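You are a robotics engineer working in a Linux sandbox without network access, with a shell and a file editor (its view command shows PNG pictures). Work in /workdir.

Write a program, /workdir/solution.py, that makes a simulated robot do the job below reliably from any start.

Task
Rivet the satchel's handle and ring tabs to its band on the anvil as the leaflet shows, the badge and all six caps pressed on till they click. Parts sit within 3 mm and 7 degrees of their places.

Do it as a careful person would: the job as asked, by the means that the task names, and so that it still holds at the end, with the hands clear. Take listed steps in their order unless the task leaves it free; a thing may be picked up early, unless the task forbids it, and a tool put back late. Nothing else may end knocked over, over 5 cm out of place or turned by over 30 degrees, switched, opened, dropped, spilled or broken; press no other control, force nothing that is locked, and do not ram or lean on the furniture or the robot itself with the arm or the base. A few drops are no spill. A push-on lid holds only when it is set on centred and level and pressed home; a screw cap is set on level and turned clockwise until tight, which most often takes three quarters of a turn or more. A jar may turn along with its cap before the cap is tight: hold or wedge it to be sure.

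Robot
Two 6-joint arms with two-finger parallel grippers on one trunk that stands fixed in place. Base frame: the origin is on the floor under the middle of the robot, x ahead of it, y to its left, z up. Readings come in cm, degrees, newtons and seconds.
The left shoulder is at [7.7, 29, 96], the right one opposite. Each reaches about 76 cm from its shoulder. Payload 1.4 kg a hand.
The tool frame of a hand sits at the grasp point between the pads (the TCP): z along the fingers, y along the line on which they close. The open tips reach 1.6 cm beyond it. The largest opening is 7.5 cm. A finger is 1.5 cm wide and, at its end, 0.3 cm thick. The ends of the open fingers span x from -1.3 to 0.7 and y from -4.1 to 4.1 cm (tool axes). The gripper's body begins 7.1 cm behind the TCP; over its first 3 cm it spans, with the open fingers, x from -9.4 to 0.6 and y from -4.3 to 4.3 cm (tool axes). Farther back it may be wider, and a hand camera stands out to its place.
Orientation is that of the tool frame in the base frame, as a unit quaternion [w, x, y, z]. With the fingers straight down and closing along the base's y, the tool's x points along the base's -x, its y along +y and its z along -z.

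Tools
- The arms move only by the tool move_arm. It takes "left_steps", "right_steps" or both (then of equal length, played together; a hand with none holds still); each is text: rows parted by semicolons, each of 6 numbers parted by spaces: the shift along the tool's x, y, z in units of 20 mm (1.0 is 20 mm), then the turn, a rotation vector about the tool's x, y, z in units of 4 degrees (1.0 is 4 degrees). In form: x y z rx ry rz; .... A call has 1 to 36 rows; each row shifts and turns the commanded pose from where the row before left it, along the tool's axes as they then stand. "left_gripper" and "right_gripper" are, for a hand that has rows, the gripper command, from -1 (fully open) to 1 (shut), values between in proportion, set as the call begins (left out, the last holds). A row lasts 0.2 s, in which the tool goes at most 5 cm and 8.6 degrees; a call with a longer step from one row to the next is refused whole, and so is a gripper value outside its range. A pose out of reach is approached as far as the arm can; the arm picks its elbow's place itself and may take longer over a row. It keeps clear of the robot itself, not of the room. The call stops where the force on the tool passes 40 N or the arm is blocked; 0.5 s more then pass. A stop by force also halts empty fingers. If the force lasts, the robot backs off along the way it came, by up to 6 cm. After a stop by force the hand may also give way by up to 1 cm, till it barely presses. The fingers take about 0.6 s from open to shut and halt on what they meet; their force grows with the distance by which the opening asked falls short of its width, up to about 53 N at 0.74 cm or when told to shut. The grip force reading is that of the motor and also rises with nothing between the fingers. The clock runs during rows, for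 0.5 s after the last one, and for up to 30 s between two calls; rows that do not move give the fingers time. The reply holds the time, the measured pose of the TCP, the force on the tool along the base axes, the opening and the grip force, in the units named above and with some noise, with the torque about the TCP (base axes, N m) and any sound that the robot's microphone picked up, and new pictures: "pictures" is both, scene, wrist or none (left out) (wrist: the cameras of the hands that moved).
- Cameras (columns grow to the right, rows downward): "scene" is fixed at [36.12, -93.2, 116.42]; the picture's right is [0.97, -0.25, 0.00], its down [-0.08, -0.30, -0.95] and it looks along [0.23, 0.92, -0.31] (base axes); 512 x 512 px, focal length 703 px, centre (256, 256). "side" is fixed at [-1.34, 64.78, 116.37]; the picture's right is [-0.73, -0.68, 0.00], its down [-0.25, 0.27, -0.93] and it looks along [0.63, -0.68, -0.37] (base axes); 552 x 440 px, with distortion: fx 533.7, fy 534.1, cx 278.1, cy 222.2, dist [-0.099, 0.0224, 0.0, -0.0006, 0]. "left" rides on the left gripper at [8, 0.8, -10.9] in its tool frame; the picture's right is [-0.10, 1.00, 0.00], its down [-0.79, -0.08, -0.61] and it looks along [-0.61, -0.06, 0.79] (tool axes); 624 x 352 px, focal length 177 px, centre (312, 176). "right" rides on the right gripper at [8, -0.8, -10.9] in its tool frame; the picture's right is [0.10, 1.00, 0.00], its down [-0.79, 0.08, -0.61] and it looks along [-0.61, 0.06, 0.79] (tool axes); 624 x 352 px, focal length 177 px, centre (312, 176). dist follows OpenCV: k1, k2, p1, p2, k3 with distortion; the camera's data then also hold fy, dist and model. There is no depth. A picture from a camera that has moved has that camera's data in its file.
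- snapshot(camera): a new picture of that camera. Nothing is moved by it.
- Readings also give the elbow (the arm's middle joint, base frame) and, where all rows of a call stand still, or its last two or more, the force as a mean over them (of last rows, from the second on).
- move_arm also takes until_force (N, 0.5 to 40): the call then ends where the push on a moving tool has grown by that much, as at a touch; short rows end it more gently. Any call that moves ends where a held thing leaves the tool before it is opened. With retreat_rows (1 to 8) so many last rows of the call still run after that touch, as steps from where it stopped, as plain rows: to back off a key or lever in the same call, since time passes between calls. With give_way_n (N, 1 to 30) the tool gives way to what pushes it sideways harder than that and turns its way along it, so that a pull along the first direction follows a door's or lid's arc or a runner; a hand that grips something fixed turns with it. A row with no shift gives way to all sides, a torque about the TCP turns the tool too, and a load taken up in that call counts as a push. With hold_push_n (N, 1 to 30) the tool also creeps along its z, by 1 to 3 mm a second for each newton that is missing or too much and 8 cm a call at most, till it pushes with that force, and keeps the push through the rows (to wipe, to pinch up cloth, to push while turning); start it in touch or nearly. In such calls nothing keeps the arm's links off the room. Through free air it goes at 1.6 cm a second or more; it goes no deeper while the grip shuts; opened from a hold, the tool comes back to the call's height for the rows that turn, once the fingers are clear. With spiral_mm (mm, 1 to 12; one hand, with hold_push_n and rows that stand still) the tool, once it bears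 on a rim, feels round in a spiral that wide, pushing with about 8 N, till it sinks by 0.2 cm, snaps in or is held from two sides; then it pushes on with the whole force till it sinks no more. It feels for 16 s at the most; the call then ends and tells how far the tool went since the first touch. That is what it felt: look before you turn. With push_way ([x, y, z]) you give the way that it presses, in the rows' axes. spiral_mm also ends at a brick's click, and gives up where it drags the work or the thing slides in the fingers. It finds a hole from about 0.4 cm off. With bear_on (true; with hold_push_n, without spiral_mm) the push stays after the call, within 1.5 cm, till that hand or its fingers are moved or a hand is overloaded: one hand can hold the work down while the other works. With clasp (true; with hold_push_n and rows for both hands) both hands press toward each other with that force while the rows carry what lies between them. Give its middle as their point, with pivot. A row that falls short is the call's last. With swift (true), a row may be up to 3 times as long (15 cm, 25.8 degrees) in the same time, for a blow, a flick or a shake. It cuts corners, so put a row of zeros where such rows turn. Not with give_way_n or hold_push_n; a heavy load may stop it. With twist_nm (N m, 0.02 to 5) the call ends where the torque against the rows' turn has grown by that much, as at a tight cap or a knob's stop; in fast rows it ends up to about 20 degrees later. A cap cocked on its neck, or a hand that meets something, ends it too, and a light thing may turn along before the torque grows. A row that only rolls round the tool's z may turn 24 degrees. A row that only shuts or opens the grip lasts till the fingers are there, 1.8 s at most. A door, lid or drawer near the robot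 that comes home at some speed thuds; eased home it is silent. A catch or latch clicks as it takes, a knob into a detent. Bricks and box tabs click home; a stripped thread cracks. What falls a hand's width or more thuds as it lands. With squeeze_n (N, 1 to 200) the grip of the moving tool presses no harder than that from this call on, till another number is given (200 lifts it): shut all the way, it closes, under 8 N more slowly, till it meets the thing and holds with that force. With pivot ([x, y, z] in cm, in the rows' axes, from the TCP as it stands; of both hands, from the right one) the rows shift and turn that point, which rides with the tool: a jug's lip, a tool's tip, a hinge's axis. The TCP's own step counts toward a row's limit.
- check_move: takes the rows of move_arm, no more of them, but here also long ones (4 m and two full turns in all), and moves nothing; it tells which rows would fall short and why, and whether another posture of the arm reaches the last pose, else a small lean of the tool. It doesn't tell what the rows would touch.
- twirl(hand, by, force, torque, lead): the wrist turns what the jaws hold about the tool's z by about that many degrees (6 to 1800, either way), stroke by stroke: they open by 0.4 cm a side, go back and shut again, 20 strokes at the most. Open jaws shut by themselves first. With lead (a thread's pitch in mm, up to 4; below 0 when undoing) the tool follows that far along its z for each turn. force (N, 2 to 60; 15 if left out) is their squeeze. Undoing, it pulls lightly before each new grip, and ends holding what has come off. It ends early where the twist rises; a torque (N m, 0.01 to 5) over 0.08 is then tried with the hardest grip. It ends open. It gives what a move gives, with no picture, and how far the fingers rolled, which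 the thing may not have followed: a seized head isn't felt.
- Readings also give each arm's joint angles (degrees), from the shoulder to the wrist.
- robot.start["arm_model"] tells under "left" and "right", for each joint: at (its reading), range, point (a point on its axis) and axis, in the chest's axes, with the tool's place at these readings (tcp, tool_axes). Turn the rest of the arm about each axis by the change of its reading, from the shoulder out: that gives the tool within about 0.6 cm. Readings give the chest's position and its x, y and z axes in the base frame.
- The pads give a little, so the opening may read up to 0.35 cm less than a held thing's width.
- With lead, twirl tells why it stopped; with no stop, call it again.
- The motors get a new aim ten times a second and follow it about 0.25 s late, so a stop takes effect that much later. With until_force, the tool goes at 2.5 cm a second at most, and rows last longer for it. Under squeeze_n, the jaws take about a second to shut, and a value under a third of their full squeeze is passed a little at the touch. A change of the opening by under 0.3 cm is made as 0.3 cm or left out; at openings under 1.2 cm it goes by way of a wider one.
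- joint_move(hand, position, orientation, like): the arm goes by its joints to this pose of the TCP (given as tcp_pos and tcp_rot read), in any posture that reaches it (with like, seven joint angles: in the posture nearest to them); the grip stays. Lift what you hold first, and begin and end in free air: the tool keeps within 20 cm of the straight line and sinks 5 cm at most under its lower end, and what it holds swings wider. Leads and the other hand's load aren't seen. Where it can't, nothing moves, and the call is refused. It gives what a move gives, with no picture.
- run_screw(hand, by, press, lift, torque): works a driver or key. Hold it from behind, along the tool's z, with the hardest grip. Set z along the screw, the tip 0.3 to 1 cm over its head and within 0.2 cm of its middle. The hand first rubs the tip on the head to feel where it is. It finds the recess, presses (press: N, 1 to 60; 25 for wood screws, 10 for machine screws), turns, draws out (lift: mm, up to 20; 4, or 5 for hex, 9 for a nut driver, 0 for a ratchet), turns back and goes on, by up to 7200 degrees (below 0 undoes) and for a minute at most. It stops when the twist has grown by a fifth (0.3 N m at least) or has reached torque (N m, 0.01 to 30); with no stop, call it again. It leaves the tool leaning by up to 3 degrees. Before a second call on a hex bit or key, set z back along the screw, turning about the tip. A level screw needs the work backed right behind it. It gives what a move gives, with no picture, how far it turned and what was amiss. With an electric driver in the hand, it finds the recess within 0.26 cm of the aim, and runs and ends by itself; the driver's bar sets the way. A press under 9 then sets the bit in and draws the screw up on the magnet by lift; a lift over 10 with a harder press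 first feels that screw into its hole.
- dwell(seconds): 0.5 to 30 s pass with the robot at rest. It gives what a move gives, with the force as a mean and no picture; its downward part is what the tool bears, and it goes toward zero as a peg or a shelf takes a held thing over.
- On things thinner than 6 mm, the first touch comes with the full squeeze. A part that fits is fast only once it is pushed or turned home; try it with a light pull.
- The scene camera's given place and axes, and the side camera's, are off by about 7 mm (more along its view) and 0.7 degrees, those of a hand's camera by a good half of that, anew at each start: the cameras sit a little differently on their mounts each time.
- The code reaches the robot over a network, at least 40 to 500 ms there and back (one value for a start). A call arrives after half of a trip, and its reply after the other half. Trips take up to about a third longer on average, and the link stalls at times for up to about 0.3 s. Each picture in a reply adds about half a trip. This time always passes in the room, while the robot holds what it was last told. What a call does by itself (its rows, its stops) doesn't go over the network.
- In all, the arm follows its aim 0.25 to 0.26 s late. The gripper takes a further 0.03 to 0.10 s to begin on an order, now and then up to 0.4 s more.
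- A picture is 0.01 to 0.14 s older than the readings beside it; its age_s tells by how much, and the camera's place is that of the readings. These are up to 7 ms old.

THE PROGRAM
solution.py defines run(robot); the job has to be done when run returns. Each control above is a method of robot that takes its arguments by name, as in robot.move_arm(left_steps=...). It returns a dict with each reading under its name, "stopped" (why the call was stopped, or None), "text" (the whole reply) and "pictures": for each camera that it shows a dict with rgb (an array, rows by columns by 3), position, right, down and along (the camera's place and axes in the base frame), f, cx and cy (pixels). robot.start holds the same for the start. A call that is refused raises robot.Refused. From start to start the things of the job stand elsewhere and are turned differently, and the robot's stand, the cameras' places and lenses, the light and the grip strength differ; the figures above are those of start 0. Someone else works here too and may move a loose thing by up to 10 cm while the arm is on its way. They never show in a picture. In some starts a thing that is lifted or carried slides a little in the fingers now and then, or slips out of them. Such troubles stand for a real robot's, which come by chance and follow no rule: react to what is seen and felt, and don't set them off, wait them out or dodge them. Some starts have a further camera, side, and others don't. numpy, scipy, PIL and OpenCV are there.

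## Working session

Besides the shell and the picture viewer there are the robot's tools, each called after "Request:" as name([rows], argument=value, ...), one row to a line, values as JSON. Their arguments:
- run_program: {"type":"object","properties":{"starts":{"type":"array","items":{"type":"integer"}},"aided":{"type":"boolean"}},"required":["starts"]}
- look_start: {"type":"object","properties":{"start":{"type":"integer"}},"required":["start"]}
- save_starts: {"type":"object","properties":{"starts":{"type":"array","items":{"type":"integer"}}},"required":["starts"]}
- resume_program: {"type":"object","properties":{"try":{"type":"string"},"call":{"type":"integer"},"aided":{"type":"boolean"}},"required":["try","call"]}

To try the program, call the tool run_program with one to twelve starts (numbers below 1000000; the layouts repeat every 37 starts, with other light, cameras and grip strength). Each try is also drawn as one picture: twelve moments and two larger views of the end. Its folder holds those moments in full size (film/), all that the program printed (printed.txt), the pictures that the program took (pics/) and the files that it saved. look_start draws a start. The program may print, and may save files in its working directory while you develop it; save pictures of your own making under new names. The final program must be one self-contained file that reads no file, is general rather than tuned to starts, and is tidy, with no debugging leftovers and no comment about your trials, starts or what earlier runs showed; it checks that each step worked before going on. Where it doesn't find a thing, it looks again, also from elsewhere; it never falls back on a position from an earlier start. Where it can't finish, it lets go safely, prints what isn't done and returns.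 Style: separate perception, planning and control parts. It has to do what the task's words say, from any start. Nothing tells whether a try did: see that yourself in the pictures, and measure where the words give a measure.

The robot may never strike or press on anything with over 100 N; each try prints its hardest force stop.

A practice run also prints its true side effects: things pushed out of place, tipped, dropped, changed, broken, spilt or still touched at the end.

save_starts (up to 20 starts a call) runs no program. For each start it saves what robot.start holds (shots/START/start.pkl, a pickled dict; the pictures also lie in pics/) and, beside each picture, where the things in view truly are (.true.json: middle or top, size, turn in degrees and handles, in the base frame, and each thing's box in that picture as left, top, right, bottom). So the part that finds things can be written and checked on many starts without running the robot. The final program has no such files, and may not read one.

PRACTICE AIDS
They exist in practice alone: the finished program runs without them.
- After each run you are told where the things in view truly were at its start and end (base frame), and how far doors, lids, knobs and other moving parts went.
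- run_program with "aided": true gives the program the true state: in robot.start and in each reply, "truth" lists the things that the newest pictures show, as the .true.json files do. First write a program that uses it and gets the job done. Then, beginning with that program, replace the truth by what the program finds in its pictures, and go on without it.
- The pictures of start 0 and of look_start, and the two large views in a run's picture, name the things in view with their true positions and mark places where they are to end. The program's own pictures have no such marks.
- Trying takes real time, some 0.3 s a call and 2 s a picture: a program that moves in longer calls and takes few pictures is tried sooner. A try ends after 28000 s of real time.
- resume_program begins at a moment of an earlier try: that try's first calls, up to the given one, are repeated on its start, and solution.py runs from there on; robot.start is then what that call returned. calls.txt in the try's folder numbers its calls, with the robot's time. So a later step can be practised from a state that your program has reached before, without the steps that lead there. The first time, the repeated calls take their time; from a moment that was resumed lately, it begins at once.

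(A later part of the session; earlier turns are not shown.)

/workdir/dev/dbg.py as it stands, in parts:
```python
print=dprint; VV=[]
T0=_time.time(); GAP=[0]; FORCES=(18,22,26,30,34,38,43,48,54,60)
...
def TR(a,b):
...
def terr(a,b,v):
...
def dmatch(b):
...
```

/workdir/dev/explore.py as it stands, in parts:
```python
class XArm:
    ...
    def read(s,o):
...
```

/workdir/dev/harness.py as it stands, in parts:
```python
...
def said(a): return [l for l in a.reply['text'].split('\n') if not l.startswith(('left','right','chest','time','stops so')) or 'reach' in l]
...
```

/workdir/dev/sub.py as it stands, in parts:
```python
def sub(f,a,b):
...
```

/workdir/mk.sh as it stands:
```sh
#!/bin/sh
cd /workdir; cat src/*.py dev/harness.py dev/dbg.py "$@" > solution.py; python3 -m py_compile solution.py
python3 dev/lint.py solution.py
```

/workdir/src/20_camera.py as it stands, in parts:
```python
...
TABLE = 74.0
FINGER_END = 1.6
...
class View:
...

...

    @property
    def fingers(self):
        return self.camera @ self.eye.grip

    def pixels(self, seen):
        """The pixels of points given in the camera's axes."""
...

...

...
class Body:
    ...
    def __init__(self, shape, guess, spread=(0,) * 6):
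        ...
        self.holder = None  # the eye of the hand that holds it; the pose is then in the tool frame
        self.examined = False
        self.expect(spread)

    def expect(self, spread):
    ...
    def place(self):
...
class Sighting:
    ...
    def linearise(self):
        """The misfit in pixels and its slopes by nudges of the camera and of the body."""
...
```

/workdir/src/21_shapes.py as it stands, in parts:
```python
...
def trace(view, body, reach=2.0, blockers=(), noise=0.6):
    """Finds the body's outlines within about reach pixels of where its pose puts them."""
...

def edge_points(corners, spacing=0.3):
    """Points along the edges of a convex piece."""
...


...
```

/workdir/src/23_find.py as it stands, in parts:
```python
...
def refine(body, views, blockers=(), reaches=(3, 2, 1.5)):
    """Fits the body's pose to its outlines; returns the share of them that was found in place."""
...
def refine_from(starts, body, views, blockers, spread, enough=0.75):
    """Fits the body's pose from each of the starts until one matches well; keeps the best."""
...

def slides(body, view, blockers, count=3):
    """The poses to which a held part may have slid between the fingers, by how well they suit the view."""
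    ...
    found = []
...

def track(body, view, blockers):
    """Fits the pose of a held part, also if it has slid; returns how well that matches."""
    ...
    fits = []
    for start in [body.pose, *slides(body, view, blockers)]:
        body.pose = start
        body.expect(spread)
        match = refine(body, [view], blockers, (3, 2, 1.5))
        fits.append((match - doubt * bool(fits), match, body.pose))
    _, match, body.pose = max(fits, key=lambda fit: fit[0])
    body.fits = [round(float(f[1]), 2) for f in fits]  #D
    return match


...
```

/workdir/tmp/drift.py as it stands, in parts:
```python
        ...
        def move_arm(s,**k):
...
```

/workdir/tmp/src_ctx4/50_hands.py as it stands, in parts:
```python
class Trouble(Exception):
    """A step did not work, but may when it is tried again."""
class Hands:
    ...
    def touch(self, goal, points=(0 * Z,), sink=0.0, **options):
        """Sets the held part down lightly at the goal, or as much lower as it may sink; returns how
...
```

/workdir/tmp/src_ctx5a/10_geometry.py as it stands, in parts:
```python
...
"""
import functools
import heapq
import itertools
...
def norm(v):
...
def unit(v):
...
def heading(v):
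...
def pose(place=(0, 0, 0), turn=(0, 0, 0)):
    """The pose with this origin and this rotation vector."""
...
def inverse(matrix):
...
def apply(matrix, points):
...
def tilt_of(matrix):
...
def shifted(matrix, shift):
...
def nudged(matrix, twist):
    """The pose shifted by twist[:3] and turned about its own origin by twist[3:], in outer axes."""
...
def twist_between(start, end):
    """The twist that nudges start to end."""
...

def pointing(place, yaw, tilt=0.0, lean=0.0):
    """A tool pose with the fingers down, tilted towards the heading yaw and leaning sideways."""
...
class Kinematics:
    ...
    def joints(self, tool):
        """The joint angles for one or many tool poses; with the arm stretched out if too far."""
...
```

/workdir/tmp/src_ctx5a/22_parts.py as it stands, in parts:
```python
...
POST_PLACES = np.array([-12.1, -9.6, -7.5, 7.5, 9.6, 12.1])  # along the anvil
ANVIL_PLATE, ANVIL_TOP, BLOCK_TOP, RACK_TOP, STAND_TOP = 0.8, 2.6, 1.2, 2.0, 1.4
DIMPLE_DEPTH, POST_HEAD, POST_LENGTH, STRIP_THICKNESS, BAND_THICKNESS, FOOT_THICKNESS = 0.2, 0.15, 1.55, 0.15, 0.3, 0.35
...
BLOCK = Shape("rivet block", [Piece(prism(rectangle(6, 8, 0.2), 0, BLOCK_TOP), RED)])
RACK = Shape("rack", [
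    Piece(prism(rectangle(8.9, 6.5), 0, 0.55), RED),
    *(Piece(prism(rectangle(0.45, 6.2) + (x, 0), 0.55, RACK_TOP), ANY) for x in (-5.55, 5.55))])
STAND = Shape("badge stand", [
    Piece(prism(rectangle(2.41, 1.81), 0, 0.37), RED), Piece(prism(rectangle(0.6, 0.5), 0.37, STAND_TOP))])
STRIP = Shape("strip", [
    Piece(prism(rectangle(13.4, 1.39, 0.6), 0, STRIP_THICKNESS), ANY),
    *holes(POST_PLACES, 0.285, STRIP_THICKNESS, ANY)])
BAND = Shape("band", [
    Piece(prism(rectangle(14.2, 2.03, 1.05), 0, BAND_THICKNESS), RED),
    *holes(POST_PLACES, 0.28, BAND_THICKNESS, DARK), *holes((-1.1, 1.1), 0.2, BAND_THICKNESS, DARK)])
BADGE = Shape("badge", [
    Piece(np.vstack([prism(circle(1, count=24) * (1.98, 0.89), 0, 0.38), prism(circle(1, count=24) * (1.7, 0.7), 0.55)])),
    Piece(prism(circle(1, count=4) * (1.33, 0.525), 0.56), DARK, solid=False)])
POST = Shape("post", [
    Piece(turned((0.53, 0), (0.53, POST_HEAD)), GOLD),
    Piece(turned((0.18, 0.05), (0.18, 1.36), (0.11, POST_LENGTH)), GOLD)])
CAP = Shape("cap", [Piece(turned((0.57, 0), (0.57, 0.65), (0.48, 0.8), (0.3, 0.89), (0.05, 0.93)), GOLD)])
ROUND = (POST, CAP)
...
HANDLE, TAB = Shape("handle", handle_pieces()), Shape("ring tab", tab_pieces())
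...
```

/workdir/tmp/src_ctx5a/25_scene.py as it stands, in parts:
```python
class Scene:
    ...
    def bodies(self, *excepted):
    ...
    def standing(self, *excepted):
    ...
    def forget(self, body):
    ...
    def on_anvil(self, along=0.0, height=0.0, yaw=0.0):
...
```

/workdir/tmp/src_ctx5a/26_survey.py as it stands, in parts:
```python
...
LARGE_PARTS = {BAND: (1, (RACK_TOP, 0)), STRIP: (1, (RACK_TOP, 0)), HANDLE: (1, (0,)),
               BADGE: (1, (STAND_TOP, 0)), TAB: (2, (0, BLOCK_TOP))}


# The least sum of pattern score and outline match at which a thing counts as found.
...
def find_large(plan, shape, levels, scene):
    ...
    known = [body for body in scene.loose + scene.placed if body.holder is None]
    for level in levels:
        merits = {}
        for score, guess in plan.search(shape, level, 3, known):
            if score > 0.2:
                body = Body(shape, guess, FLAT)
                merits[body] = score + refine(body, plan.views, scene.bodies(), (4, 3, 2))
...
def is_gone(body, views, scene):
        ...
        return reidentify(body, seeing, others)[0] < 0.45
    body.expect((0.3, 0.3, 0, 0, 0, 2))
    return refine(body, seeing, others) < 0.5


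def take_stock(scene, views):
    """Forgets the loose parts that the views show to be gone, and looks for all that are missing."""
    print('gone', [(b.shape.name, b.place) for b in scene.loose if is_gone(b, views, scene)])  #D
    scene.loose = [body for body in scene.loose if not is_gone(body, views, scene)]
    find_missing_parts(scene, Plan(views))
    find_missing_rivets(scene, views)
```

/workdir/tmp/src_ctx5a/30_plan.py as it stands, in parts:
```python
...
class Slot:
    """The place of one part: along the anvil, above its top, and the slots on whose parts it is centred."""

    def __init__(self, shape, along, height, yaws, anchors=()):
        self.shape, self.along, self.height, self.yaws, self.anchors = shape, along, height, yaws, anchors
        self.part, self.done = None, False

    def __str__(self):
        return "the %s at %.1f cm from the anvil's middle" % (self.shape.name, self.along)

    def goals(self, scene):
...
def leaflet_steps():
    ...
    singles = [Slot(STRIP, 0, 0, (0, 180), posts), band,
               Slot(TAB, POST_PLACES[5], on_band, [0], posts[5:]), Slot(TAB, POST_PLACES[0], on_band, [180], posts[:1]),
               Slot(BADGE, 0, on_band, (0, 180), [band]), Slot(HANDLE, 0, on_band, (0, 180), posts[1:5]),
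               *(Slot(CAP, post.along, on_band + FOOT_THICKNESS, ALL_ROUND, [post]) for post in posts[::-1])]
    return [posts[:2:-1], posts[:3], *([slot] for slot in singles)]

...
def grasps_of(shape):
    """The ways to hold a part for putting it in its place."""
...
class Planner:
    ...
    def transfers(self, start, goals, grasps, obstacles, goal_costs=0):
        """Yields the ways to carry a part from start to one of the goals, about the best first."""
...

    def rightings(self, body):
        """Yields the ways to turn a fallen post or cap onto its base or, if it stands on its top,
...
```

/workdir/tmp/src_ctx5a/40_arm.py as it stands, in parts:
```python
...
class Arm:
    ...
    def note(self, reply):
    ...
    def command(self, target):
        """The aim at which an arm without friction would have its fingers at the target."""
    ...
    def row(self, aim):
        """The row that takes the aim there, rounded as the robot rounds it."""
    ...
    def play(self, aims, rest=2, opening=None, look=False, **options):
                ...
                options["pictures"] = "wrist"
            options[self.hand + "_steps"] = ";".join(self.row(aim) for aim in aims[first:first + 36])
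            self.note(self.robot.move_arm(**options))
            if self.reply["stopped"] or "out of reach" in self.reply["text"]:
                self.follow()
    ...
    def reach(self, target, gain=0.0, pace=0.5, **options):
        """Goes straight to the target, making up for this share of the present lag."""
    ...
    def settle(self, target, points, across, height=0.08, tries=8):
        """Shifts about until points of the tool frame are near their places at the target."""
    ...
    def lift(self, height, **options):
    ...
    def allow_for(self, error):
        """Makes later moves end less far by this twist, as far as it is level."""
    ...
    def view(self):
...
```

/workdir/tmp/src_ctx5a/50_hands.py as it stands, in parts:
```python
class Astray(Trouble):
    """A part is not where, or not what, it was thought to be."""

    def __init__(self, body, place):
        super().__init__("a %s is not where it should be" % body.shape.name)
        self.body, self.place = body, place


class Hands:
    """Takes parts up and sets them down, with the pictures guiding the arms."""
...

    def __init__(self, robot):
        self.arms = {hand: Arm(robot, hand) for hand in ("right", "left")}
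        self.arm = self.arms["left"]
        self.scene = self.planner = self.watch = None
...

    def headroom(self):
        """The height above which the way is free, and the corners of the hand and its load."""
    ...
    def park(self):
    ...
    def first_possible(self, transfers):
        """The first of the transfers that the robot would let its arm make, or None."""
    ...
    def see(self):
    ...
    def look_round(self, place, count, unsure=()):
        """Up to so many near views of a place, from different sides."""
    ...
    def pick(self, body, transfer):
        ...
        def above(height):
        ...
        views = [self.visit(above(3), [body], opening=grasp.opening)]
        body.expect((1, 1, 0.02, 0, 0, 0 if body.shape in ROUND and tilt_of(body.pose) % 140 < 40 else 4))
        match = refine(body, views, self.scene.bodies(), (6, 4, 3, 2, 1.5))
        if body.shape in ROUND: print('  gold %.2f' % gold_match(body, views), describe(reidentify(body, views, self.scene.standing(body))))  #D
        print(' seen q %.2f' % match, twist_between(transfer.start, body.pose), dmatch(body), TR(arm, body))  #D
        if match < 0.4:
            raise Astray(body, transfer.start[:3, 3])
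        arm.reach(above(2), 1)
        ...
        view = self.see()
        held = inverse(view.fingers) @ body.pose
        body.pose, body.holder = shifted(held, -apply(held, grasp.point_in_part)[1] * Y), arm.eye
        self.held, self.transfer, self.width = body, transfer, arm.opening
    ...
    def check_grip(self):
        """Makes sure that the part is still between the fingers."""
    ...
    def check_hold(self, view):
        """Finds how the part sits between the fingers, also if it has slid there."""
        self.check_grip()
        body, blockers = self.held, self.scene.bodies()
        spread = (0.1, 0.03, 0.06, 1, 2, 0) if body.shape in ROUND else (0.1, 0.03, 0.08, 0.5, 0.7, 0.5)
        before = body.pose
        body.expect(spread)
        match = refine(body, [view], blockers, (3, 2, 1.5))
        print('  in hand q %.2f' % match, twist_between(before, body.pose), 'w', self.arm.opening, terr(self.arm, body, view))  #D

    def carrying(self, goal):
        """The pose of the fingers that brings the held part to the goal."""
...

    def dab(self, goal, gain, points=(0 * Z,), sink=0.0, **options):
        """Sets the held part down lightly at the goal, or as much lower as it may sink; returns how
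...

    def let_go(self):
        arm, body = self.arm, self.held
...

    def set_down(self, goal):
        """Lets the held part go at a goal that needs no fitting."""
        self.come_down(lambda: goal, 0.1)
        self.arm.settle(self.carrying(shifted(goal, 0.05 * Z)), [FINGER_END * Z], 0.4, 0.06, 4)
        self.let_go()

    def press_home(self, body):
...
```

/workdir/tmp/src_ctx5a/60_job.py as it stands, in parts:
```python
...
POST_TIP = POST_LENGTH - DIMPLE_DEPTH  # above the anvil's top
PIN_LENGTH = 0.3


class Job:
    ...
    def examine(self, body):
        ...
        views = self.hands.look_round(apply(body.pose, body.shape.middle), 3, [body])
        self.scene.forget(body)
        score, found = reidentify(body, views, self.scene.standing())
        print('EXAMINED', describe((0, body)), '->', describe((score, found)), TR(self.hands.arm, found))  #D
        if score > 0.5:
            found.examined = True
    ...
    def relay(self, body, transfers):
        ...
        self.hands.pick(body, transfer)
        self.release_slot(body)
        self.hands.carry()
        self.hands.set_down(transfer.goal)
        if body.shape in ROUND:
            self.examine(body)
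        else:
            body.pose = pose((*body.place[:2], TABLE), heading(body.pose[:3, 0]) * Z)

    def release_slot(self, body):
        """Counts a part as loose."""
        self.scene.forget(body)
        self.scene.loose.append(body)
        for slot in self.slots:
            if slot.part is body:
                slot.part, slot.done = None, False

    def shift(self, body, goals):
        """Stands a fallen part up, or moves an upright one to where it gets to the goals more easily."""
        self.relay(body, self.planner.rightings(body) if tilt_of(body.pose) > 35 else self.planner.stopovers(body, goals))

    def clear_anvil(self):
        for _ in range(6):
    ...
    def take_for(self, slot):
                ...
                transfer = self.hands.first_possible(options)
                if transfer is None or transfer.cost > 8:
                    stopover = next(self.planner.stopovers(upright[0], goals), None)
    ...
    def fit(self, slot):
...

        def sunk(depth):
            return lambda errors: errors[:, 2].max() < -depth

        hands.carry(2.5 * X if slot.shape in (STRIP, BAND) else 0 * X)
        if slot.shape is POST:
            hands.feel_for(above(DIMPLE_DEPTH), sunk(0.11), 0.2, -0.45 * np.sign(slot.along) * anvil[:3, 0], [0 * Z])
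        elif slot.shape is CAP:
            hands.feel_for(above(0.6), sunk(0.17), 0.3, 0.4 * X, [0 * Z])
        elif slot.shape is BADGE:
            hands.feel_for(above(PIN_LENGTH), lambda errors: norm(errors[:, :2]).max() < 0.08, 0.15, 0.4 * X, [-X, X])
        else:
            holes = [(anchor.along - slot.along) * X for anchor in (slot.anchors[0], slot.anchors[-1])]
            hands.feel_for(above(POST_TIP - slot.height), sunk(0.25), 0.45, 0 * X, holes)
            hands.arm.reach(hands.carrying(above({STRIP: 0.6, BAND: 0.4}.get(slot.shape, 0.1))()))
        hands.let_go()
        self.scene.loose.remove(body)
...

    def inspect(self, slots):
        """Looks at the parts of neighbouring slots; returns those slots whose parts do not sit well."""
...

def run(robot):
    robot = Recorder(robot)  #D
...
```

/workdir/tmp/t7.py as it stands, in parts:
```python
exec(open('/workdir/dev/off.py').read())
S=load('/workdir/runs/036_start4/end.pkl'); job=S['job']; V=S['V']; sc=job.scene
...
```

```bash
cd /workdir && grep -n "Traceback" -A44 runs/036_start4/dev.txt | tail -10 | cut -c1-200; cat runs/036_start4/printed.txt | tail -5 | cut -c1-300
```

```text
246-                                                 self.kernel(yaw, inside, reach), borderType=cv2.BORDER_REPLICATE)
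247-                                                 ^^^^^^^^^^^^^^^^^^^^^^^^^^^^^^^^^^^^^^^^^^^^^^^^^^^^^^^^^^^^^^^^^
248-cv2.error: OpenCV(4.12.0) :-1: error: (-5:Bad argument) in function 'filter2D'
249-> Overload resolution failed:
250->  - src is not a numpy array, neither a scalar
251->  - Expected Ptr<cv::UMat> for argument 'src'
252-
253-
254-Not done: the strip at 0.0 cm from the anvil's middle.
255-Not done: the band at 0.0 cm from the anvil's middle.
```

```bash
cd /workdir && cp -r src tmp/src_ctx6a && cat > tmp/e1.py <<'EOF'
import sys; sys.path.insert(0,'/workdir/dev'); from sub import sub
sub('10','import functools\n','import collections\nimport functools\n')
sub('21','''def edge_points(corners''','''def least_match(sightings, body):
    """As match_of, but of the outlines that fix the body along its x or its y, whichever do worse."""
    weights = np.vstack([(sighting.linearise()[2][:, :3] @ body.pose[:3, :2]) ** 2 for sighting in sightings])
    hits = np.concatenate([sighting.hits() for sighting in sightings])
    return np.min(hits @ weights / np.maximum(weights.sum(0), 1e-9))


def edge_points(corners''')
sub('23','''def slides(body''','''def refind(body, views, blockers):
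    """Fits the pose of a standing part anew, also if it has been nudged; returns how well that matches."""
    start, fits = body.pose, []
    spins = body.shape in ROUND and tilt_of(start) % 140 < 40
    for doubt, reaches in ((0.12, (3, 2, 1.5)), (1, (6, 4, 3, 2, 1.5))):
        body.pose = start
        body.expect((doubt, doubt, 0.02, 0, 0, 0 if spins else 4 * doubt))
        match = refine(body, views, blockers, reaches)
        match = min(match, 0.2 + least_match([trace(view, body, 1.5, blockers) for view in views], body))
        fits.append((match - 0.06 * doubt, match, body.pose, body.spread))
    _, match, body.pose, spread = max(fits, key=lambda fit: fit[0])
    body.fits = [round(float(f[1]), 2) for f in fits]  #D
    body.expect(spread)
    return match


def slides(body''')
sub('23','''    for start in [body.pose, *slides(body, view, blockers)]:
        body.pose = start
        body.expect(spread)
        match = refine(body, [view], blockers, (3, 2, 1.5))
        fits.append((match - doubt * bool(fits), match, body.pose))
    _, match, body.pose = max(fits, key=lambda fit: fit[0])
''','''    for start in [body.pose, *slides(body, view, blockers)]:
        body.pose = start
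        body.expect(spread)
        match = refine(body, [view], blockers, (3, 2, 1.5))
        fits.append((match - doubt * bool(fits), match, body.pose))
        if fits[0][1] > 1 - doubt:
            break
    _, match, body.pose = max(fits, key=lambda fit: fit[0])
''')
sub('26','''            if score > 0.2:
''','''            if score > 0.2 and (level == 0 or all(norm((stand.place - guess[:3, 3])[:2]) < 14 for stand in stands)):
''')
sub('26','''    for level in levels:
        merits = {}
''','''    stands = [body for body in scene.fixtures if body.shape is HOLDERS.get(shape)]
    for level in levels:
        merits = {}
''')
sub('26','''TAB: (2, (0, BLOCK_TOP))}

''','''TAB: (2, (0, BLOCK_TOP))}
HOLDERS = {BAND: RACK, STRIP: RACK, BADGE: STAND, TAB: BLOCK}
''')
sub('26','''    body.expect((0.3, 0.3, 0, 0, 0, 2))
    return refine(body, seeing, others) < 0.5
''','''    return refind(body, seeing, others) < 0.5
''')
sub('30','''    """The place of one part: along the anvil, above its top, and the slots on whose parts it is centred."""

    def __init__(self, shape, along, height, yaws, anchors=()):
        self.shape, self.along, self.height, self.yaws, self.anchors = shape, along, height, yaws, anchors
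        self.part, self.done = None, False
''','''    """The place of one part: along the anvil, above its top, and the slots on whose parts it is
    centred. The badge and the caps stand proud of their places until they are pressed."""

    def __init__(self, shape, along, height, yaws, anchors=()):
        self.shape, self.along, self.yaws, self.anchors = shape, along, yaws, anchors
        self.proud = {BADGE: PIN_LENGTH, CAP: 0.26}.get(shape, 0)
        self.height = height + self.proud
        self.part, self.done = None, False
''')
sub('30','''band,
               Slot(TAB, POST_PLACES[5], on_band, [0], posts[5:]), Slot(TAB, POST_PLACES[0], on_band, [180], posts[:1]),
               Slot(BADGE, 0, on_band, (0, 180), [band]), Slot(HANDLE, 0, on_band, (0, 180), posts[1:5]),
''','''band, Slot(BADGE, 0, on_band, (0, 180), [band]),
               Slot(TAB, POST_PLACES[5], on_band, [0], posts[5:]), Slot(TAB, POST_PLACES[0], on_band, [180], posts[:1]),
               Slot(HANDLE, 0, on_band, (0, 180), posts[1:5]),
''')
sub('60','PIN_LENGTH = 0.3\n','')
EOF
python3 tmp/e1.py; cat dev/sub.py; cat runs/036_start5/dev.txt | grep -n -i "badge" | cut -c1-200 | head -20
```

```text
def sub(f,a,b):
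    f='/workdir/src/'+[x for x in __import__('os').listdir('/workdir/src') if x.startswith(f)][0]
    s=open(f).read(); assert s.count(a)==1,(f,a,s.count(a)); open(f,'w').write(s.replace(a,b))
6:  cand badge 1.4 [(array([47., -1.]), 1.6), (array([74., 41.]), 1.18), (array([76., 45.]), 1.0)]
15:STOCK band(56.6,23.8,76.0) strip(58.9,30.1,76.0) handle(70.6,4.8,74.0) badge(46.9,-1.0,75.4) ring tab(42.8,7.1,74.0) cap(39.8,-3.0,74.0) cap(37.9,4.7,74.0) cap(40.3,-9.8,74.0) post(46.8,5.6,74.0) p
169:STOCK handle(70.6,4.8,74.0) badge(46.8,-1.0,75.4) cap(39.9,-3.1,74.0) cap(37.8,4.6,74.0) cap(40.4,-9.8,74.0) cap(49.8,-6.6,74.0) cap(67.1,-20.1,74.0) cap(64.4,-6.1,73.9) ring tab(62.8,0.3,74.0)
181:RELAY badge [46.8 -1.  75.4]->[44.8 -8.1 74. ] right cost 4.5 tilt 20->20 az 99->15 at [0.3 0.  0.3] tilt 0 -> 0
188:RELAY badge [44.9 -8.1 74. ]->[44.8 -8.1 74. ] right cost 4.1 tilt 5->5 az 15->15 at [0.3 0.  0.1] tilt 0 -> 0
195:PLAN badge at 0.0 cm from  badge [44.8 -8.1 74. ]->[56.8  3.9 77.1] left cost 30.0 tilt 35->35 az -75->-0 at [ 0.  -0.3  0.5]
211:  DABS badge left 5
212: RESULT badge at 0.0 cm from  q 0.99 [-0.44  0.16  0.34 -0.03 -0.06 -0.51] None call 409
213:RELAY badge [56.1  3.9 77.4]->[40.8  1.9 74. ] left cost 9.3 tilt 35->35 az -1->-105 at [ 0.  -0.3  0.5] tilt 0 -> 0
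220:RELAY badge [40.7  1.8 74. ]->[44.8  7.9 74. ] left cost 4.2 tilt 5->5 az -15->30 at [0.3 0.  0.1] tilt 0 -> 0
227:PLAN badge at 0.0 cm from  badge [44.8  8.  74. ]->[56.8  3.9 77.1] left cost 30.0 tilt 35->35 az -60->-0 at [ 0.  -0.3  0.5]
255:  DABS badge left 12
256: RESULT badge at 0.0 cm from  q 0.99 [-0.23 -0.02  0.34  0.18 -0.01 -0.33] None call 495
257:RELAY badge [56.4  3.9 77.4]->[40.8  1.9 74. ] left cost 9.3 tilt 35->35 az -0->-105 at [ 0.  -0.3  0.5] tilt 0 -> 0
264:RELAY badge [40.9  1.8 74. ]->[44.8  7.9 74. ] left cost 4.2 tilt 10->10 az -15->0 at [0.3 0.  0.2] tilt 0 -> 0
271:PLAN badge at 0.0 cm from  badge [44.9  7.9 74. ]->[56.8  3.9 77.1] left cost 30.0 tilt 35->35 az -90->-0 at [ 0.  -0.3  0.5]
290:  DABS badge left 8
291: RESULT badge at 0.0 cm from  q 0.51 [-0.41  0.19  0.92 -0.43 24.4   2.83] None call 579
292:TROUBLE no hand gets at a badge call 579
293: RESULT badge at 0.0 cm from  q 0.54 [-0.27  0.07  0.84 -0.29 24.2   2.26] None call 588
```

```bash
cd /workdir && cat > tmp/e2.py <<'EOF'
import sys; sys.path.insert(0,'/workdir/dev'); from sub import sub
sub('10','import collections\n','import collections\nimport contextlib\n')
sub('10','''def pointing(place''','''def levelled(matrix, like):
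    """The pose with the height and the tilt of another."""
    return nudged(like, twist_between(like, matrix) * [1, 1, 0, 0, 0, 1])


def pointing(place''')
sub('20','''        self.examined = False
''','''        self.berth = None  # where it last stood as a loose part
        self.examined = False
''')
sub('30','''        self.part, self.done = None, False
''','''        self.ends = np.outer((-1, 1), X) * {STRIP: 12.1, BAND: 12.1, HANDLE: 9.6, BADGE: 1.1}.get(shape, 0)
        self.part, self.done = None, False
''')
sub('30','''    def rightings(self, body):''','''    def returns(self, body, start, grasps):
        """Yields the ways to put a part back where it came from, or else on the bare table."""
        rests, costs = self.rests(body)
        return self.transfers(start, [body.berth, *rests], grasps, self.scene.standing(body), [-3, *costs])

    def rightings(self, body):''')
sub('40','''            options[self.hand + "_steps"] = ";".join(self.row(aim) for aim in aims[first:first + 36])
            self.note(self.robot.move_arm(**options))
''','''            start = self.aim
            options[self.hand + "_steps"] = ";".join(self.row(aim) for aim in aims[first:first + 36])
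            try:
                self.note(self.robot.move_arm(**options))
            except self.robot.Refused as refusal:
                self.aim = start
                raise Trouble("a move was refused: %s" % refusal)
''')
sub('50','''    def headroom(self):''','''    @property
    def snaps(self):
        return sum(arm.snaps for arm in self.arms.values())

    def headroom(self):''')
sub('50','''        body.expect((1, 1, 0.02, 0, 0, 0 if body.shape in ROUND and tilt_of(body.pose) % 140 < 40 else 4))
        match = refine(body, views, self.scene.bodies(), (6, 4, 3, 2, 1.5))
''','''        match = refind(body, views, self.scene.bodies())
''')
sub('50',"twist_between(transfer.start, body.pose), dmatch(body), TR","twist_between(transfer.start, body.pose), body.fits, TR")
sub('50','''        held = inverse(view.fingers) @ body.pose
''','''        if body in self.scene.loose:
            body.berth = body.pose
        held = inverse(view.fingers) @ body.pose
''')
sub('50','''        body, blockers = self.held, self.scene.bodies()
        spread = (0.1, 0.03, 0.06, 1, 2, 0) if body.shape in ROUND else (0.1, 0.03, 0.08, 0.5, 0.7, 0.5)
        before = body.pose
        body.expect(spread)
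        match = refine(body, [view], blockers, (3, 2, 1.5))
        print('  in hand q %.2f' % match, twist_between(before, body.pose), 'w', self.arm.opening, terr(self.arm, body, view))  #D
''','''        before = self.held.pose  #D
        track(self.held, view, self.scene.bodies())
        print('  in hand', self.held.fits, twist_between(before, self.held.pose), 'w', self.arm.opening, terr(self.arm, self.held, view))  #D
''')
s=open('/workdir/src/50_hands.py').read()
a=s.index('    def dab(self'); b=s.index('    def let_go(self)')
s=s[:a]+'''    def dab(self, goal, gain, points, sink=0.0, look=False):
        """Sets the held part down lightly at the goal, or as much lower as it may sink; returns how
        far its points then are from the goal, and learns this share of the miss."""
        target = self.carrying(goal)
        self.arm.touch(shifted(target, -sink * Z), goal[:3, 3], max(2.2 - 4.5 * sink, 0), 0.3 + sink, look=look)
        self.check_grip()
        lag = self.arm.joints - self.arm.kinematics.joints(self.arm.command(target))  #D
        self.arm.allow_for(gain * twist_between(target, self.arm.fingers))
        if look:
            self.check_hold(self.see())
        errors = apply(self.arm.fingers @ self.held.pose, points) - apply(goal, points)
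        print('   dab', np.unique(errors.round(2), axis=0).ravel(), self.arm.force.round(1), 'j', lag, *said(self.arm))  #D
        return errors

    def find_level(self, spot):
        """Dabs the held part on a spot of known height. A picture tells least how far off the part
        is, so it is then counted as slid along the line of sight until it is at that height."""
        rise = -self.dab(spot, 0.6, [0 * Z], look=True)[0, 2]
        fingers, body = self.arm.fingers, self.held
        ray = unit(apply(fingers, body.place) - (fingers @ inverse(self.arm.eye.grip))[:3, 3])
        shift = ray * np.clip(rise, -0.6, 0.6) * ray[2] / (ray[2] ** 2 + 0.17)
        body.pose = shifted(body.pose, (*shift[:2], rise) @ fingers[:3, :3])
        print('   levelled', shift, terr(self.arm, self.held, VV[-1]))  #D

    def feel_for(self, entry, points, depth, sink, beside=None):
        """Dabs round entry() until these points of the held part have entered by this depth. If that
        is little, a dab beside the entry tells first how high the part stands when it has missed."""
        for first in range(0, 32, 8):
            self.come_down(lambda: shifted(entry(), 0 * X if beside is None else beside), 0.4)
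            if beside is not None:
                self.find_level(shifted(entry(), beside))
            for attempt in range(first, first + 8):
                turn = 2.4 * attempt
                offset = 0.03 * np.sqrt(attempt) * np.array([np.cos(turn), np.sin(turn), 0])
                gain = max(0.25, 0.6 / (1 + 0.5 * (attempt - first)))
                if self.dab(shifted(entry(), offset), gain, points, sink, beside is None)[:, 2].max() < -depth:
                    print('  DABS', self.held.shape.name, self.arm.hand, attempt + 1)  #D
                    return
        raise Trouble("the %s does not go into its place" % self.held.shape.name)

    def stand_at(self, goal, points, beside):
        """Dabs the held part down until these points of it stand at goal()."""
        self.come_down(lambda: shifted(goal(), beside), 0.4)
        self.find_level(shifted(goal(), beside))
        for attempt in range(16):
            errors = self.dab(goal(), max(0.25, 0.6 / (1 + 0.5 * attempt)), points, 0.15)
            if norm(errors[:, :2]).max() < 0.06 + 0.006 * attempt:
                break
        print('  DABS', self.held.shape.name, self.arm.hand, attempt + 1)  #D

'''+s[b:]
open('/workdir/src/50_hands.py','w').write(s)
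sub('50','''    def set_down(self, goal):
        """Lets the held part go at a goal that needs no fitting."""
        self.come_down(lambda: goal, 0.1)
        self.arm.settle(self.carrying(shifted(goal, 0.05 * Z)), [FINGER_END * Z], 0.4, 0.06, 4)
        self.let_go()
''','''    def set_down(self):
        """Lets the held part go at its goal, where that needs no fitting."""
        body, goal = self.held, self.transfer.goal
        self.come_down(lambda: goal, 0.1)
        self.arm.settle(self.carrying(shifted(goal, 0.05 * Z)), [FINGER_END * Z], 0.4, 0.06, 4)
        self.let_go()
        body.pose = levelled(body.pose, goal)
''')
sub('26','''def take_stock(scene, views):
    """Forgets the loose parts that the views show to be gone, and looks for all that are missing."""
''','''def take_stock(scene, views):
    """Forgets the loose parts that the views show to be gone, and looks for all that are missing."""
    if not views:
        return
''')
s=open('/workdir/src/26_survey.py').read()
s=s.rstrip('\n')+'''


# How far a part that was put in its place may be from there: across, up and tilted.
LEEWAY = {POST: (0.25, 0.3, 7), CAP: (0.25, 0.2, 14), BADGE: (0.16, 0.2, 12), TAB: (0.25, 0.25, 6),
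          STRIP: (0.3, 0.3, 5), BAND: (0.3, 0.3, 5), HANDLE: (0.3, 0.3, 5)}
YAW_LEEWAY = 4.5


def measure(body, home, views, blockers):
    """Fits the pose of a part that should be at home; tells whether it is there at all."""
    tilt = {POST: 15, CAP: 10, BADGE: 10, TAB: 5}.get(body.shape, 3)
    spread = (0.3, 0.3, 0.1 if body.shape is POST else 0.3, tilt, tilt, 0 if body.shape in ROUND else tilt)
    match = refine_from([shifted(home, height * Z) for height in (0, 0.5, 1.0)], body, views, blockers, spread, 0.6)
    body.match = match  #D
    return match > 0.4


def sits_well(body, home, ends):
    """Whether a part is near enough to its home, also at these ends of it."""
    across, up, tilt = LEEWAY[body.shape]
    misses = apply(body.pose, ends) - apply(home, ends)
    return (norm(misses[:, :2]).max() < across and misses[:, 2].max() < up and tilt_of(body.pose) < tilt
            and (body.shape in ROUND or abs(twist_between(home, body.pose)[5]) < YAW_LEEWAY))


def measure_level(body, home, views, blockers):
    """Fits the pose of a part that is known to have the height and tilt of its home; returns the match."""
    body.pose = levelled(body.pose, home)
    body.expect((0.2, 0.2, 0, 0, 0, 0 if body.shape in ROUND else 2))
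    return refine(body, views, blockers, (2, 1.5))
'''
open('/workdir/src/26_survey.py','w').write(s)

sub('60','''        self.scene.forget(body)
        score, found = reidentify''','''        self.scene.forget(body)
        if not views:
            return
        score, found = reidentify''')
sub('60','''        self.release_slot(body)
        self.hands.carry()
        self.hands.set_down(transfer.goal)
        if body.shape in ROUND:
            self.examine(body)
        else:
            body.pose = pose((*body.place[:2], TABLE), heading(body.pose[:3, 0]) * Z)
''','''        self.release_slot(body)
        self.deposit()

    def deposit(self):
        """Sets the held part down at its goal on the table, and sees how it has come to rest."""
        body = self.hands.held
        self.hands.carry()
        self.hands.set_down()
        if body.shape in ROUND:
            self.examine(body)

    def put_away(self):
        """Lays the held part aside."""
        hands, transfer = self.hands, self.hands.transfer
        hands.check_grip()
        self.release_slot(hands.held)
        options = self.planner.returns(hands.held, transfer.start, [transfer.grasp])
        transfer.goal = transfer.start
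        hands.transfer = hands.first_possible(option for option in options if option.eye is transfer.eye) or transfer
        self.deposit()
''')
sub('60','''                if transfer is None or transfer.cost > 8:''','''                if transfer is None or transfer.cost > (30 if slot.shape is BADGE else 9):''')
s=open('/workdir/src/60_job.py').read()
a=s.index('        def sunk(depth)'); b=s.index('        hands.let_go()')
s=s[:a]+'''        hands.carry(2.5 * X if slot.shape in (STRIP, BAND) else 0 * X)
        if slot.shape is POST:
            hands.feel_for(above(DIMPLE_DEPTH), slot.ends, 0.11, 0.2, -0.45 * np.sign(slot.along) * anvil[:3, 0])
        elif slot.shape is CAP:
            hands.feel_for(above(0.34), slot.ends, 0.17, 0.3, 0.4 * X)
        elif slot.shape is BADGE:
            hands.stand_at(above(0), slot.ends, 0.55 * anvil[:3, 0])
        else:
            hands.feel_for(above(POST_TIP - slot.height), slot.ends, 0.25, 0.45)
            hands.arm.reach(hands.carrying(above({STRIP: 0.6, BAND: 0.4}.get(slot.shape, 0.1))()))
'''+s[b:]
a=s.index('    def inspect(self'); b=s.index('def run(robot)')
s=s[:a]+'''    def look_at(self, slots):
        """Near views of the parts of neighbouring slots, or of both ends of a long one."""
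        middle = np.mean([slot.along for slot in slots])
        places = [(middle, 3)] if slots[0].shape.radius < 5 else [(-9.6, 2), (9.6, 2)]
        views = [view for along, count in places for view in self.hands.look_round(
            self.scene.on_anvil(along, slots[0].height + 0.5)[:3, 3], count, [slot.part for slot in slots])]
        if not views:
            raise Trouble("%s cannot be looked at" % slots[0])
        return views

    def inspect(self, slots, views):
        """Returns those of the slots whose parts do not sit well."""
        homes = [slot.home(self.scene, slot.part.pose) for slot in slots]
        for slot, home in zip(slots, homes):
            slot.part.pose = home
        askew, lost = [], []
        for slot, home in zip(slots, homes):
            there = measure(slot.part, home, views, self.scene.bodies())
            print(' RESULT', str(slot)[4:25], 'q %.2f' % slot.part.match, twist_between(home, slot.part.pose), TR(self.hands.arm, slot.part), 'call', self.hands.arm.robot.n)  #D
            if not there:
                lost.append(slot.part)
            elif sits_well(slot.part, home, slot.ends):
                measure_level(slot.part, home, views, self.scene.bodies())
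            else:
                askew.append(slot)
        if lost:
            raise Astray(lost, homes[0][:3, 3])
        return askew

    def posts_stand(self, slot, views):
        """Whether all the posts show through the holes of this slot's part."""
        matches = [measure_level(post.part, post.part.pose, views, self.scene.bodies()) for post in slot.anchors]
        print(' POSTS', np.array(matches))  #D
        return min(matches) > 0.3

    # ---- The steps

    def try_step(self, slots):
        """Fills the slots, or mends those whose parts do not sit well; marks them if they are done."""
        first = slots[0]
        if first.shape is STRIP:
            self.clear_anvil()
        for slot in slots:
            if slot.part is None:
                self.take_for(slot)
                self.fit(slot)
        views = self.look_at(slots)
        askew = self.inspect(slots, views)
        if first.shape is STRIP and (askew or not self.posts_stand(first, views)):
            self.relay(first.part, self.planner.returns(first.part, first.part.pose, grasps_of(STRIP)))
            raise Trouble("the strip does not go over the posts")
        GAP[0] = 0.35 * (self.slots.index(slots[0]) % 2)  #D
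        if first.proud and self.hands.snaps == self.snaps and not askew:
            self.hands.press_home(first.part)
        if self.hands.snaps > self.snaps if first.proud else not askew:
            first.part.pose = shifted(first.part.pose, -first.proud * Z)
            self.snaps = self.hands.snaps
            for slot in slots:
                slot.done = True
            print('STEP DONE', slots[0], 'call', self.hands.arm.robot.n, 'real %.0f' % (_time.time() - T0))  #D
        else:
            for slot in askew:
                self.take_for(slot)
                self.fit(slot)

    def recover(self, trouble):
        """Frees the hand, finds what has gone astray, and has bare posts checked again."""
        print('TROUBLE', trouble, 'call', self.hands.arm.robot.n)  #D
        self.hands.arm.lift(3)
        if isinstance(trouble, Astray):
            for body in trouble.bodies:
                self.release_slot(body)
                self.scene.forget(body)
        if self.hands.held:
            self.put_away()
        if not any(slot.shape is STRIP and slot.part for slot in self.slots):
            for slot in self.slots:
                slot.done = False
        if isinstance(trouble, Astray):
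            self.search(trouble.place)

    def work(self):
        self.survey()
        trouble, setbacks = None, collections.Counter()
        while not all(slot.done for slot in self.slots):
            step = next(step for step in self.steps if not step[0].done)
            try:
                if trouble:
                    self.recover(trouble)
                else:
                    self.try_step(step)
                trouble = None
            except Trouble as new:
                trouble = new
            setbacks[step[0]] += not step[0].done
            if setbacks[step[0]] > self.PATIENCE:
                raise trouble or Trouble("%s does not stay in its place" % step[0])

    def leave(self):
        """Lets go of what is held and takes the hands away."""
        for _ in range(3):
            with contextlib.suppress(Trouble):
                self.hands.arm.lift(3)
                if self.hands.held:
                    self.put_away()
                return self.hands.park()


'''+s[b:]
open('/workdir/src/60_job.py','w').write(s)
sub('60','''    def __init__(self, robot):
        self.hands = Hands(robot)
''','''    PATIENCE = 14  # tries and recoveries for one step

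    def __init__(self, robot):
        self.hands = Hands(robot)
        self.snaps = 0  # how many had been heard when the last step was done
''')
sub('50','''    """A part is not where, or not what, it was thought to be."""

    def __init__(self, body, place):
        super().__init__("a %s is not where it should be" % body.shape.name)
        self.body, self.place = body, place
''','''    """Parts are not where, or not what, they were thought to be."""

    def __init__(self, bodies, place):
        super().__init__("a %s is not where it should be" % bodies[0].shape.name)
        self.bodies, self.place = bodies, place
''')
s=open('/workdir/src/50_hands.py').read().replace('raise Astray(body, ','raise Astray([body], ')
open('/workdir/src/50_hands.py','w').write(s)
EOF
python3 tmp/e2.py && ./mk.sh && grep -n "def terr" -A3 dev/dbg.py
```

```text
10:def terr(a,b,v):
11-    P=outer_frame(v,b); m=apply(P,b.shape.middle); t=_truth(a,b,m)
12-    return t and 'T-est %s t%d/%d'%(np.array(t['centre'])-m,t['tilt'],tilt_of(P))
13-def describe(p): return '%s %s t%d %.2f'%(p[1].shape.name,p[1].place.round(1),tilt_of(p[1].pose),p[0])
```

```bash
cd /workdir && python3 - <<'EOF'
import sys; sys.path.insert(0,'/workdir/dev'); from sub import sub
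sub('60','step = next(step for step in self.steps if not step[0].done)','step = next(step for step in self.steps if not all(slot.done for slot in step))')
EOF
./mk.sh
```

```text
(no output)
```

Request:
run_program(starts=[0,3,4,5,6,8,9,25], aided=true)

```text
start 0: the simulator could not run this start; take another

start 3: the program ran to its end; ended at 2340 s after 1257 calls; force stops 3, the hardest at 49 N; side effects: none; picture: runs/037_start3/film.png
truly, at the start (base frame, cm): stiffening strip middle [48.4, 37.7, 76.1], turned -6.0 degrees; leather band middle [47.7, 31.0, 76.2], turned -6.0 degrees; rivet post middle [35.2, 5.2, 74.8], turned -50.0 degrees; rivet post middle [52.8, -17.9, 74.8], turned 135.0 degrees; rivet post middle [45.5, -13.8, 76.0], turned -56.0 degrees; rivet post middle [31.9, 18.6, 74.8], turned 95.0 degrees; rivet post middle [41.0, 2.4, 74.8], turned 20.0 degrees; rivet post middle [41.4, -1.2, 74.8], turned -60.0 degrees; leather handle middle [64.1, -4.8, 76.7], turned 89.0 degrees; ring tab middle [28.3, -9.7, 75.5], turned 38.0 degrees; ring tab middle [42.6, 19.5, 75.5], turned 164.0 degrees; rivet cap middle [55.7, 7.2, 74.5], turned 13.0 degrees; rivet cap middle [34.7, -4.2, 74.5], turned 111.0 degrees; rivet cap middle [45.0, -1.6, 75.3], turned -74.0 degrees; rivet cap middle [58.9, 10.4, 74.5], turned -16.0 degrees; rivet cap middle [30.2, -17.2, 74.5], turned 115.0 degrees
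truly, at the end (base frame, cm): stiffening strip middle [47.3, 9.1, 76.8], turned -88.0 degrees; leather band middle [47.3, 9.1, 77.0], turned -88.0 degrees; rivet post middle [45.5, 21.5, 75.2], turned 136.0 degrees; rivet post middle [47.6, -0.5, 77.2], turned -144.0 degrees; rivet post middle [47.6, -3.0, 77.2], turned -124.0 degrees; rivet post middle [47.0, 16.6, 77.4], turned 114.0 degrees; rivet post middle [43.8, 16.8, 74.7], turned -117.0 degrees; leather handle middle [64.1, -4.8, 76.7], turned 89.0 degrees; ring tab middle [28.3, -9.7, 75.5], turned 38.0 degrees; ring tab middle [42.6, 19.5, 75.5], turned 164.0 degrees; rivet cap middle [55.7, 7.2, 74.5], turned 13.0 degrees; rivet cap middle [34.7, -4.2, 74.5], turned 111.0 degrees; rivet cap middle [39.6, 25.0, 74.5], turned 1.0 degrees; rivet cap middle [58.9, 10.4, 74.5], turned -16.0 degrees; rivet cap middle [30.2, -17.2, 74.5], turned 115.0 degrees; rivet cap middle [37.6, 9.2, 74.5], turned -99.0 degrees

start 4: the program ran to its end; ended at 2161 s after 690 calls; force stops 3, the hardest at 45 N; side effects: none; picture: runs/037_start4/film.png
truly, at the start (base frame, cm): stiffening strip middle [47.9, 24.6, 76.1], turned -12.0 degrees; leather band middle [46.5, 18.0, 76.2], turned -12.0 degrees; rivet post middle [32.1, -9.2, 74.8], turned 42.0 degrees; rivet post middle [53.7, -29.2, 74.8], turned 164.0 degrees; rivet post middle [58.3, -28.6, 74.8], turned 136.0 degrees; rivet post middle [43.7, -26.7, 76.0], turned 90.0 degrees; rivet post middle [28.6, -22.9, 74.8], turned -14.0 degrees; rivet post middle [50.6, -26.6, 74.8], turned 11.0 degrees; leather handle middle [60.0, -12.8, 76.7], turned 90.0 degrees; ring tab middle [30.5, -31.5, 75.5], turned 86.0 degrees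; ring tab middle [36.1, 8.5, 75.5], turned -14.0 degrees; rivet cap middle [40.2, -21.5, 74.5], turned -1.0 degrees; rivet cap middle [54.4, -13.8, 74.5], turned -117.0 degrees; rivet cap middle [34.0, -14.3, 74.5], turned 100.0 degrees; rivet cap middle [52.9, -23.0, 74.5], turned -72.0 degrees; rivet cap middle [37.5, -17.2, 74.5], turned 142.0 degrees
truly, at the end (base frame, cm): stiffening strip middle [47.5, -6.0, 76.7], turned -90.0 degrees; leather band middle [47.5, -6.0, 76.9], turned -90.0 degrees; rivet post middle [47.5, 6.1, 77.2], turned 78.0 degrees; rivet post middle [47.6, 1.5, 77.2], turned 166.0 degrees; rivet post middle [47.5, -18.2, 77.2], turned 45.0 degrees; leather handle middle [47.5, -6.0, 79.7], turned 90.0 degrees; ring tab middle [47.6, -18.7, 78.6], turned -89.0 degrees; ring tab middle [47.4, 6.6, 78.6], turned 95.0 degrees; rivet cap middle [47.5, -13.5, 78.0], turned -2.0 degrees; rivet cap middle [47.5, -15.6, 78.1], turned -175.0 degrees; rivet cap middle [47.4, 3.6, 78.0], turned 85.0 degrees; rivet cap middle [47.6, 1.5, 78.0], turned -11.0 degrees; rivet cap middle [47.6, -18.2, 78.0], turned 35.0 degrees; rivet cap middle [47.5, 6.2, 78.1], turned 45.0 degrees; oval badge middle [47.5, -6.0, 77.2], turned -91.0 degrees; thumb nut middle [38.5, 42.0, 75.1], turned -90.0 degrees

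start 5: the simulator could not run this start; take another

start 6: the simulator could not run this start; take another

start 8: the simulator could not run this start; take another

start 9: the simulator could not run this start; take another

start 25: the simulator could not run this start; take another
```

```bash
cd /workdir && ls -la runs/037_start*/ | head -80 | awk '{print $5,$6,$7,$8,$9}' | grep -v "^ *$" | head -70; free -m; df -h . | tail -1; for d in runs/037_start*; do echo $d $(grep -c . $d/dev.txt) $(grep "STEP DONE" $d/dev.txt | tail -1); done
```

```text
4096 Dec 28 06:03 .
4096 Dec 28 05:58 ..
20480 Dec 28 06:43 .link
10557 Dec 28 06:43 dev.txt
12288 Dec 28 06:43 pics
0 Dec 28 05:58 printed.txt
116006 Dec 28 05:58 solution.py
12485851 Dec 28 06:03 survey.pkl
4096 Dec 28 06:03 .
4096 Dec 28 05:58 ..
4096 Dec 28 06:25 .link
3511 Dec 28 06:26 dev.txt
4096 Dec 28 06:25 pics
0 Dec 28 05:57 printed.txt
116006 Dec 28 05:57 solution.py
10988210 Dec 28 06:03 survey.pkl
4096 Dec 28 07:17 .
4096 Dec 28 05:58 ..
29068 Jan 1 1970 calls.txt
139428 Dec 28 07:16 dev.txt
68794602 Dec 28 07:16 end.pkl
4096 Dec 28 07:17 film
1262979 Jan 1 1970 film.png
20480 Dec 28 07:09 pics
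0 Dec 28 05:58 printed.txt
116006 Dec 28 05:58 solution.py
13998544 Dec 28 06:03 survey.pkl
4096 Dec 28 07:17 .
4096 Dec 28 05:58 ..
14957 Jan 1 1970 calls.txt
32027 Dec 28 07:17 dev.txt
74684056 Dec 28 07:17 end.pkl
4096 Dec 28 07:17 film
1317957 Jan 1 1970 film.png
20480 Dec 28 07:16 pics
0 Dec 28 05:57 printed.txt
116006 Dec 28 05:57 solution.py
12365469 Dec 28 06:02 survey.pkl
4096 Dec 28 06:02 .
4096 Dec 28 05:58 ..
20480 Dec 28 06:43 .link
14469 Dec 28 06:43 dev.txt
12288 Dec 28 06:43 pics
0 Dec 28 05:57 printed.txt
116006 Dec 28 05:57 solution.py
12554359 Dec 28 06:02 survey.pkl
4096 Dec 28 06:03 .
4096 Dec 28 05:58 ..
12288 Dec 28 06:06 .link
5822 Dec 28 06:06 dev.txt
4096 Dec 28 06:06 pics
0 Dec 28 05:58 printed.txt
116006 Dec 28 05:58 solution.py
11862073 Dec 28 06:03 survey.pkl
4096 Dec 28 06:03 .
4096 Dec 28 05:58 ..
12288 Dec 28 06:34 .link
4862 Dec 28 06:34 dev.txt
4096 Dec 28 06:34 pics
0 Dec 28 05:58 printed.txt
               total        used        free      shared  buff/cache   available
Mem:            3984         374        3457          13         377        3609
Swap:              0           0           0
/dev/vda        252G  3.9G   78G   5% /
runs/037_start0 125 STEP DONE the post at 12.1 cm from the anvil's middle call 206 real 2583
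runs/037_start25 52
runs/037_start3 1013 STEP DONE the band at 0.0 cm from the anvil's middle call 305 real 3292
runs/037_start4 406 STEP DONE the cap at -12.1 cm from the anvil's middle call 688 real 4750
runs/037_start5 165 STEP DONE the post at -12.1 cm from the anvil's middle call 244 real 2675
runs/037_start6 63 STEP DONE the post at 12.1 cm from the anvil's middle call 138 real 504
runs/037_start8 58
runs/037_start9 154 STEP DONE the strip at 0.0 cm from the anvil's middle call 235 real 2688
```

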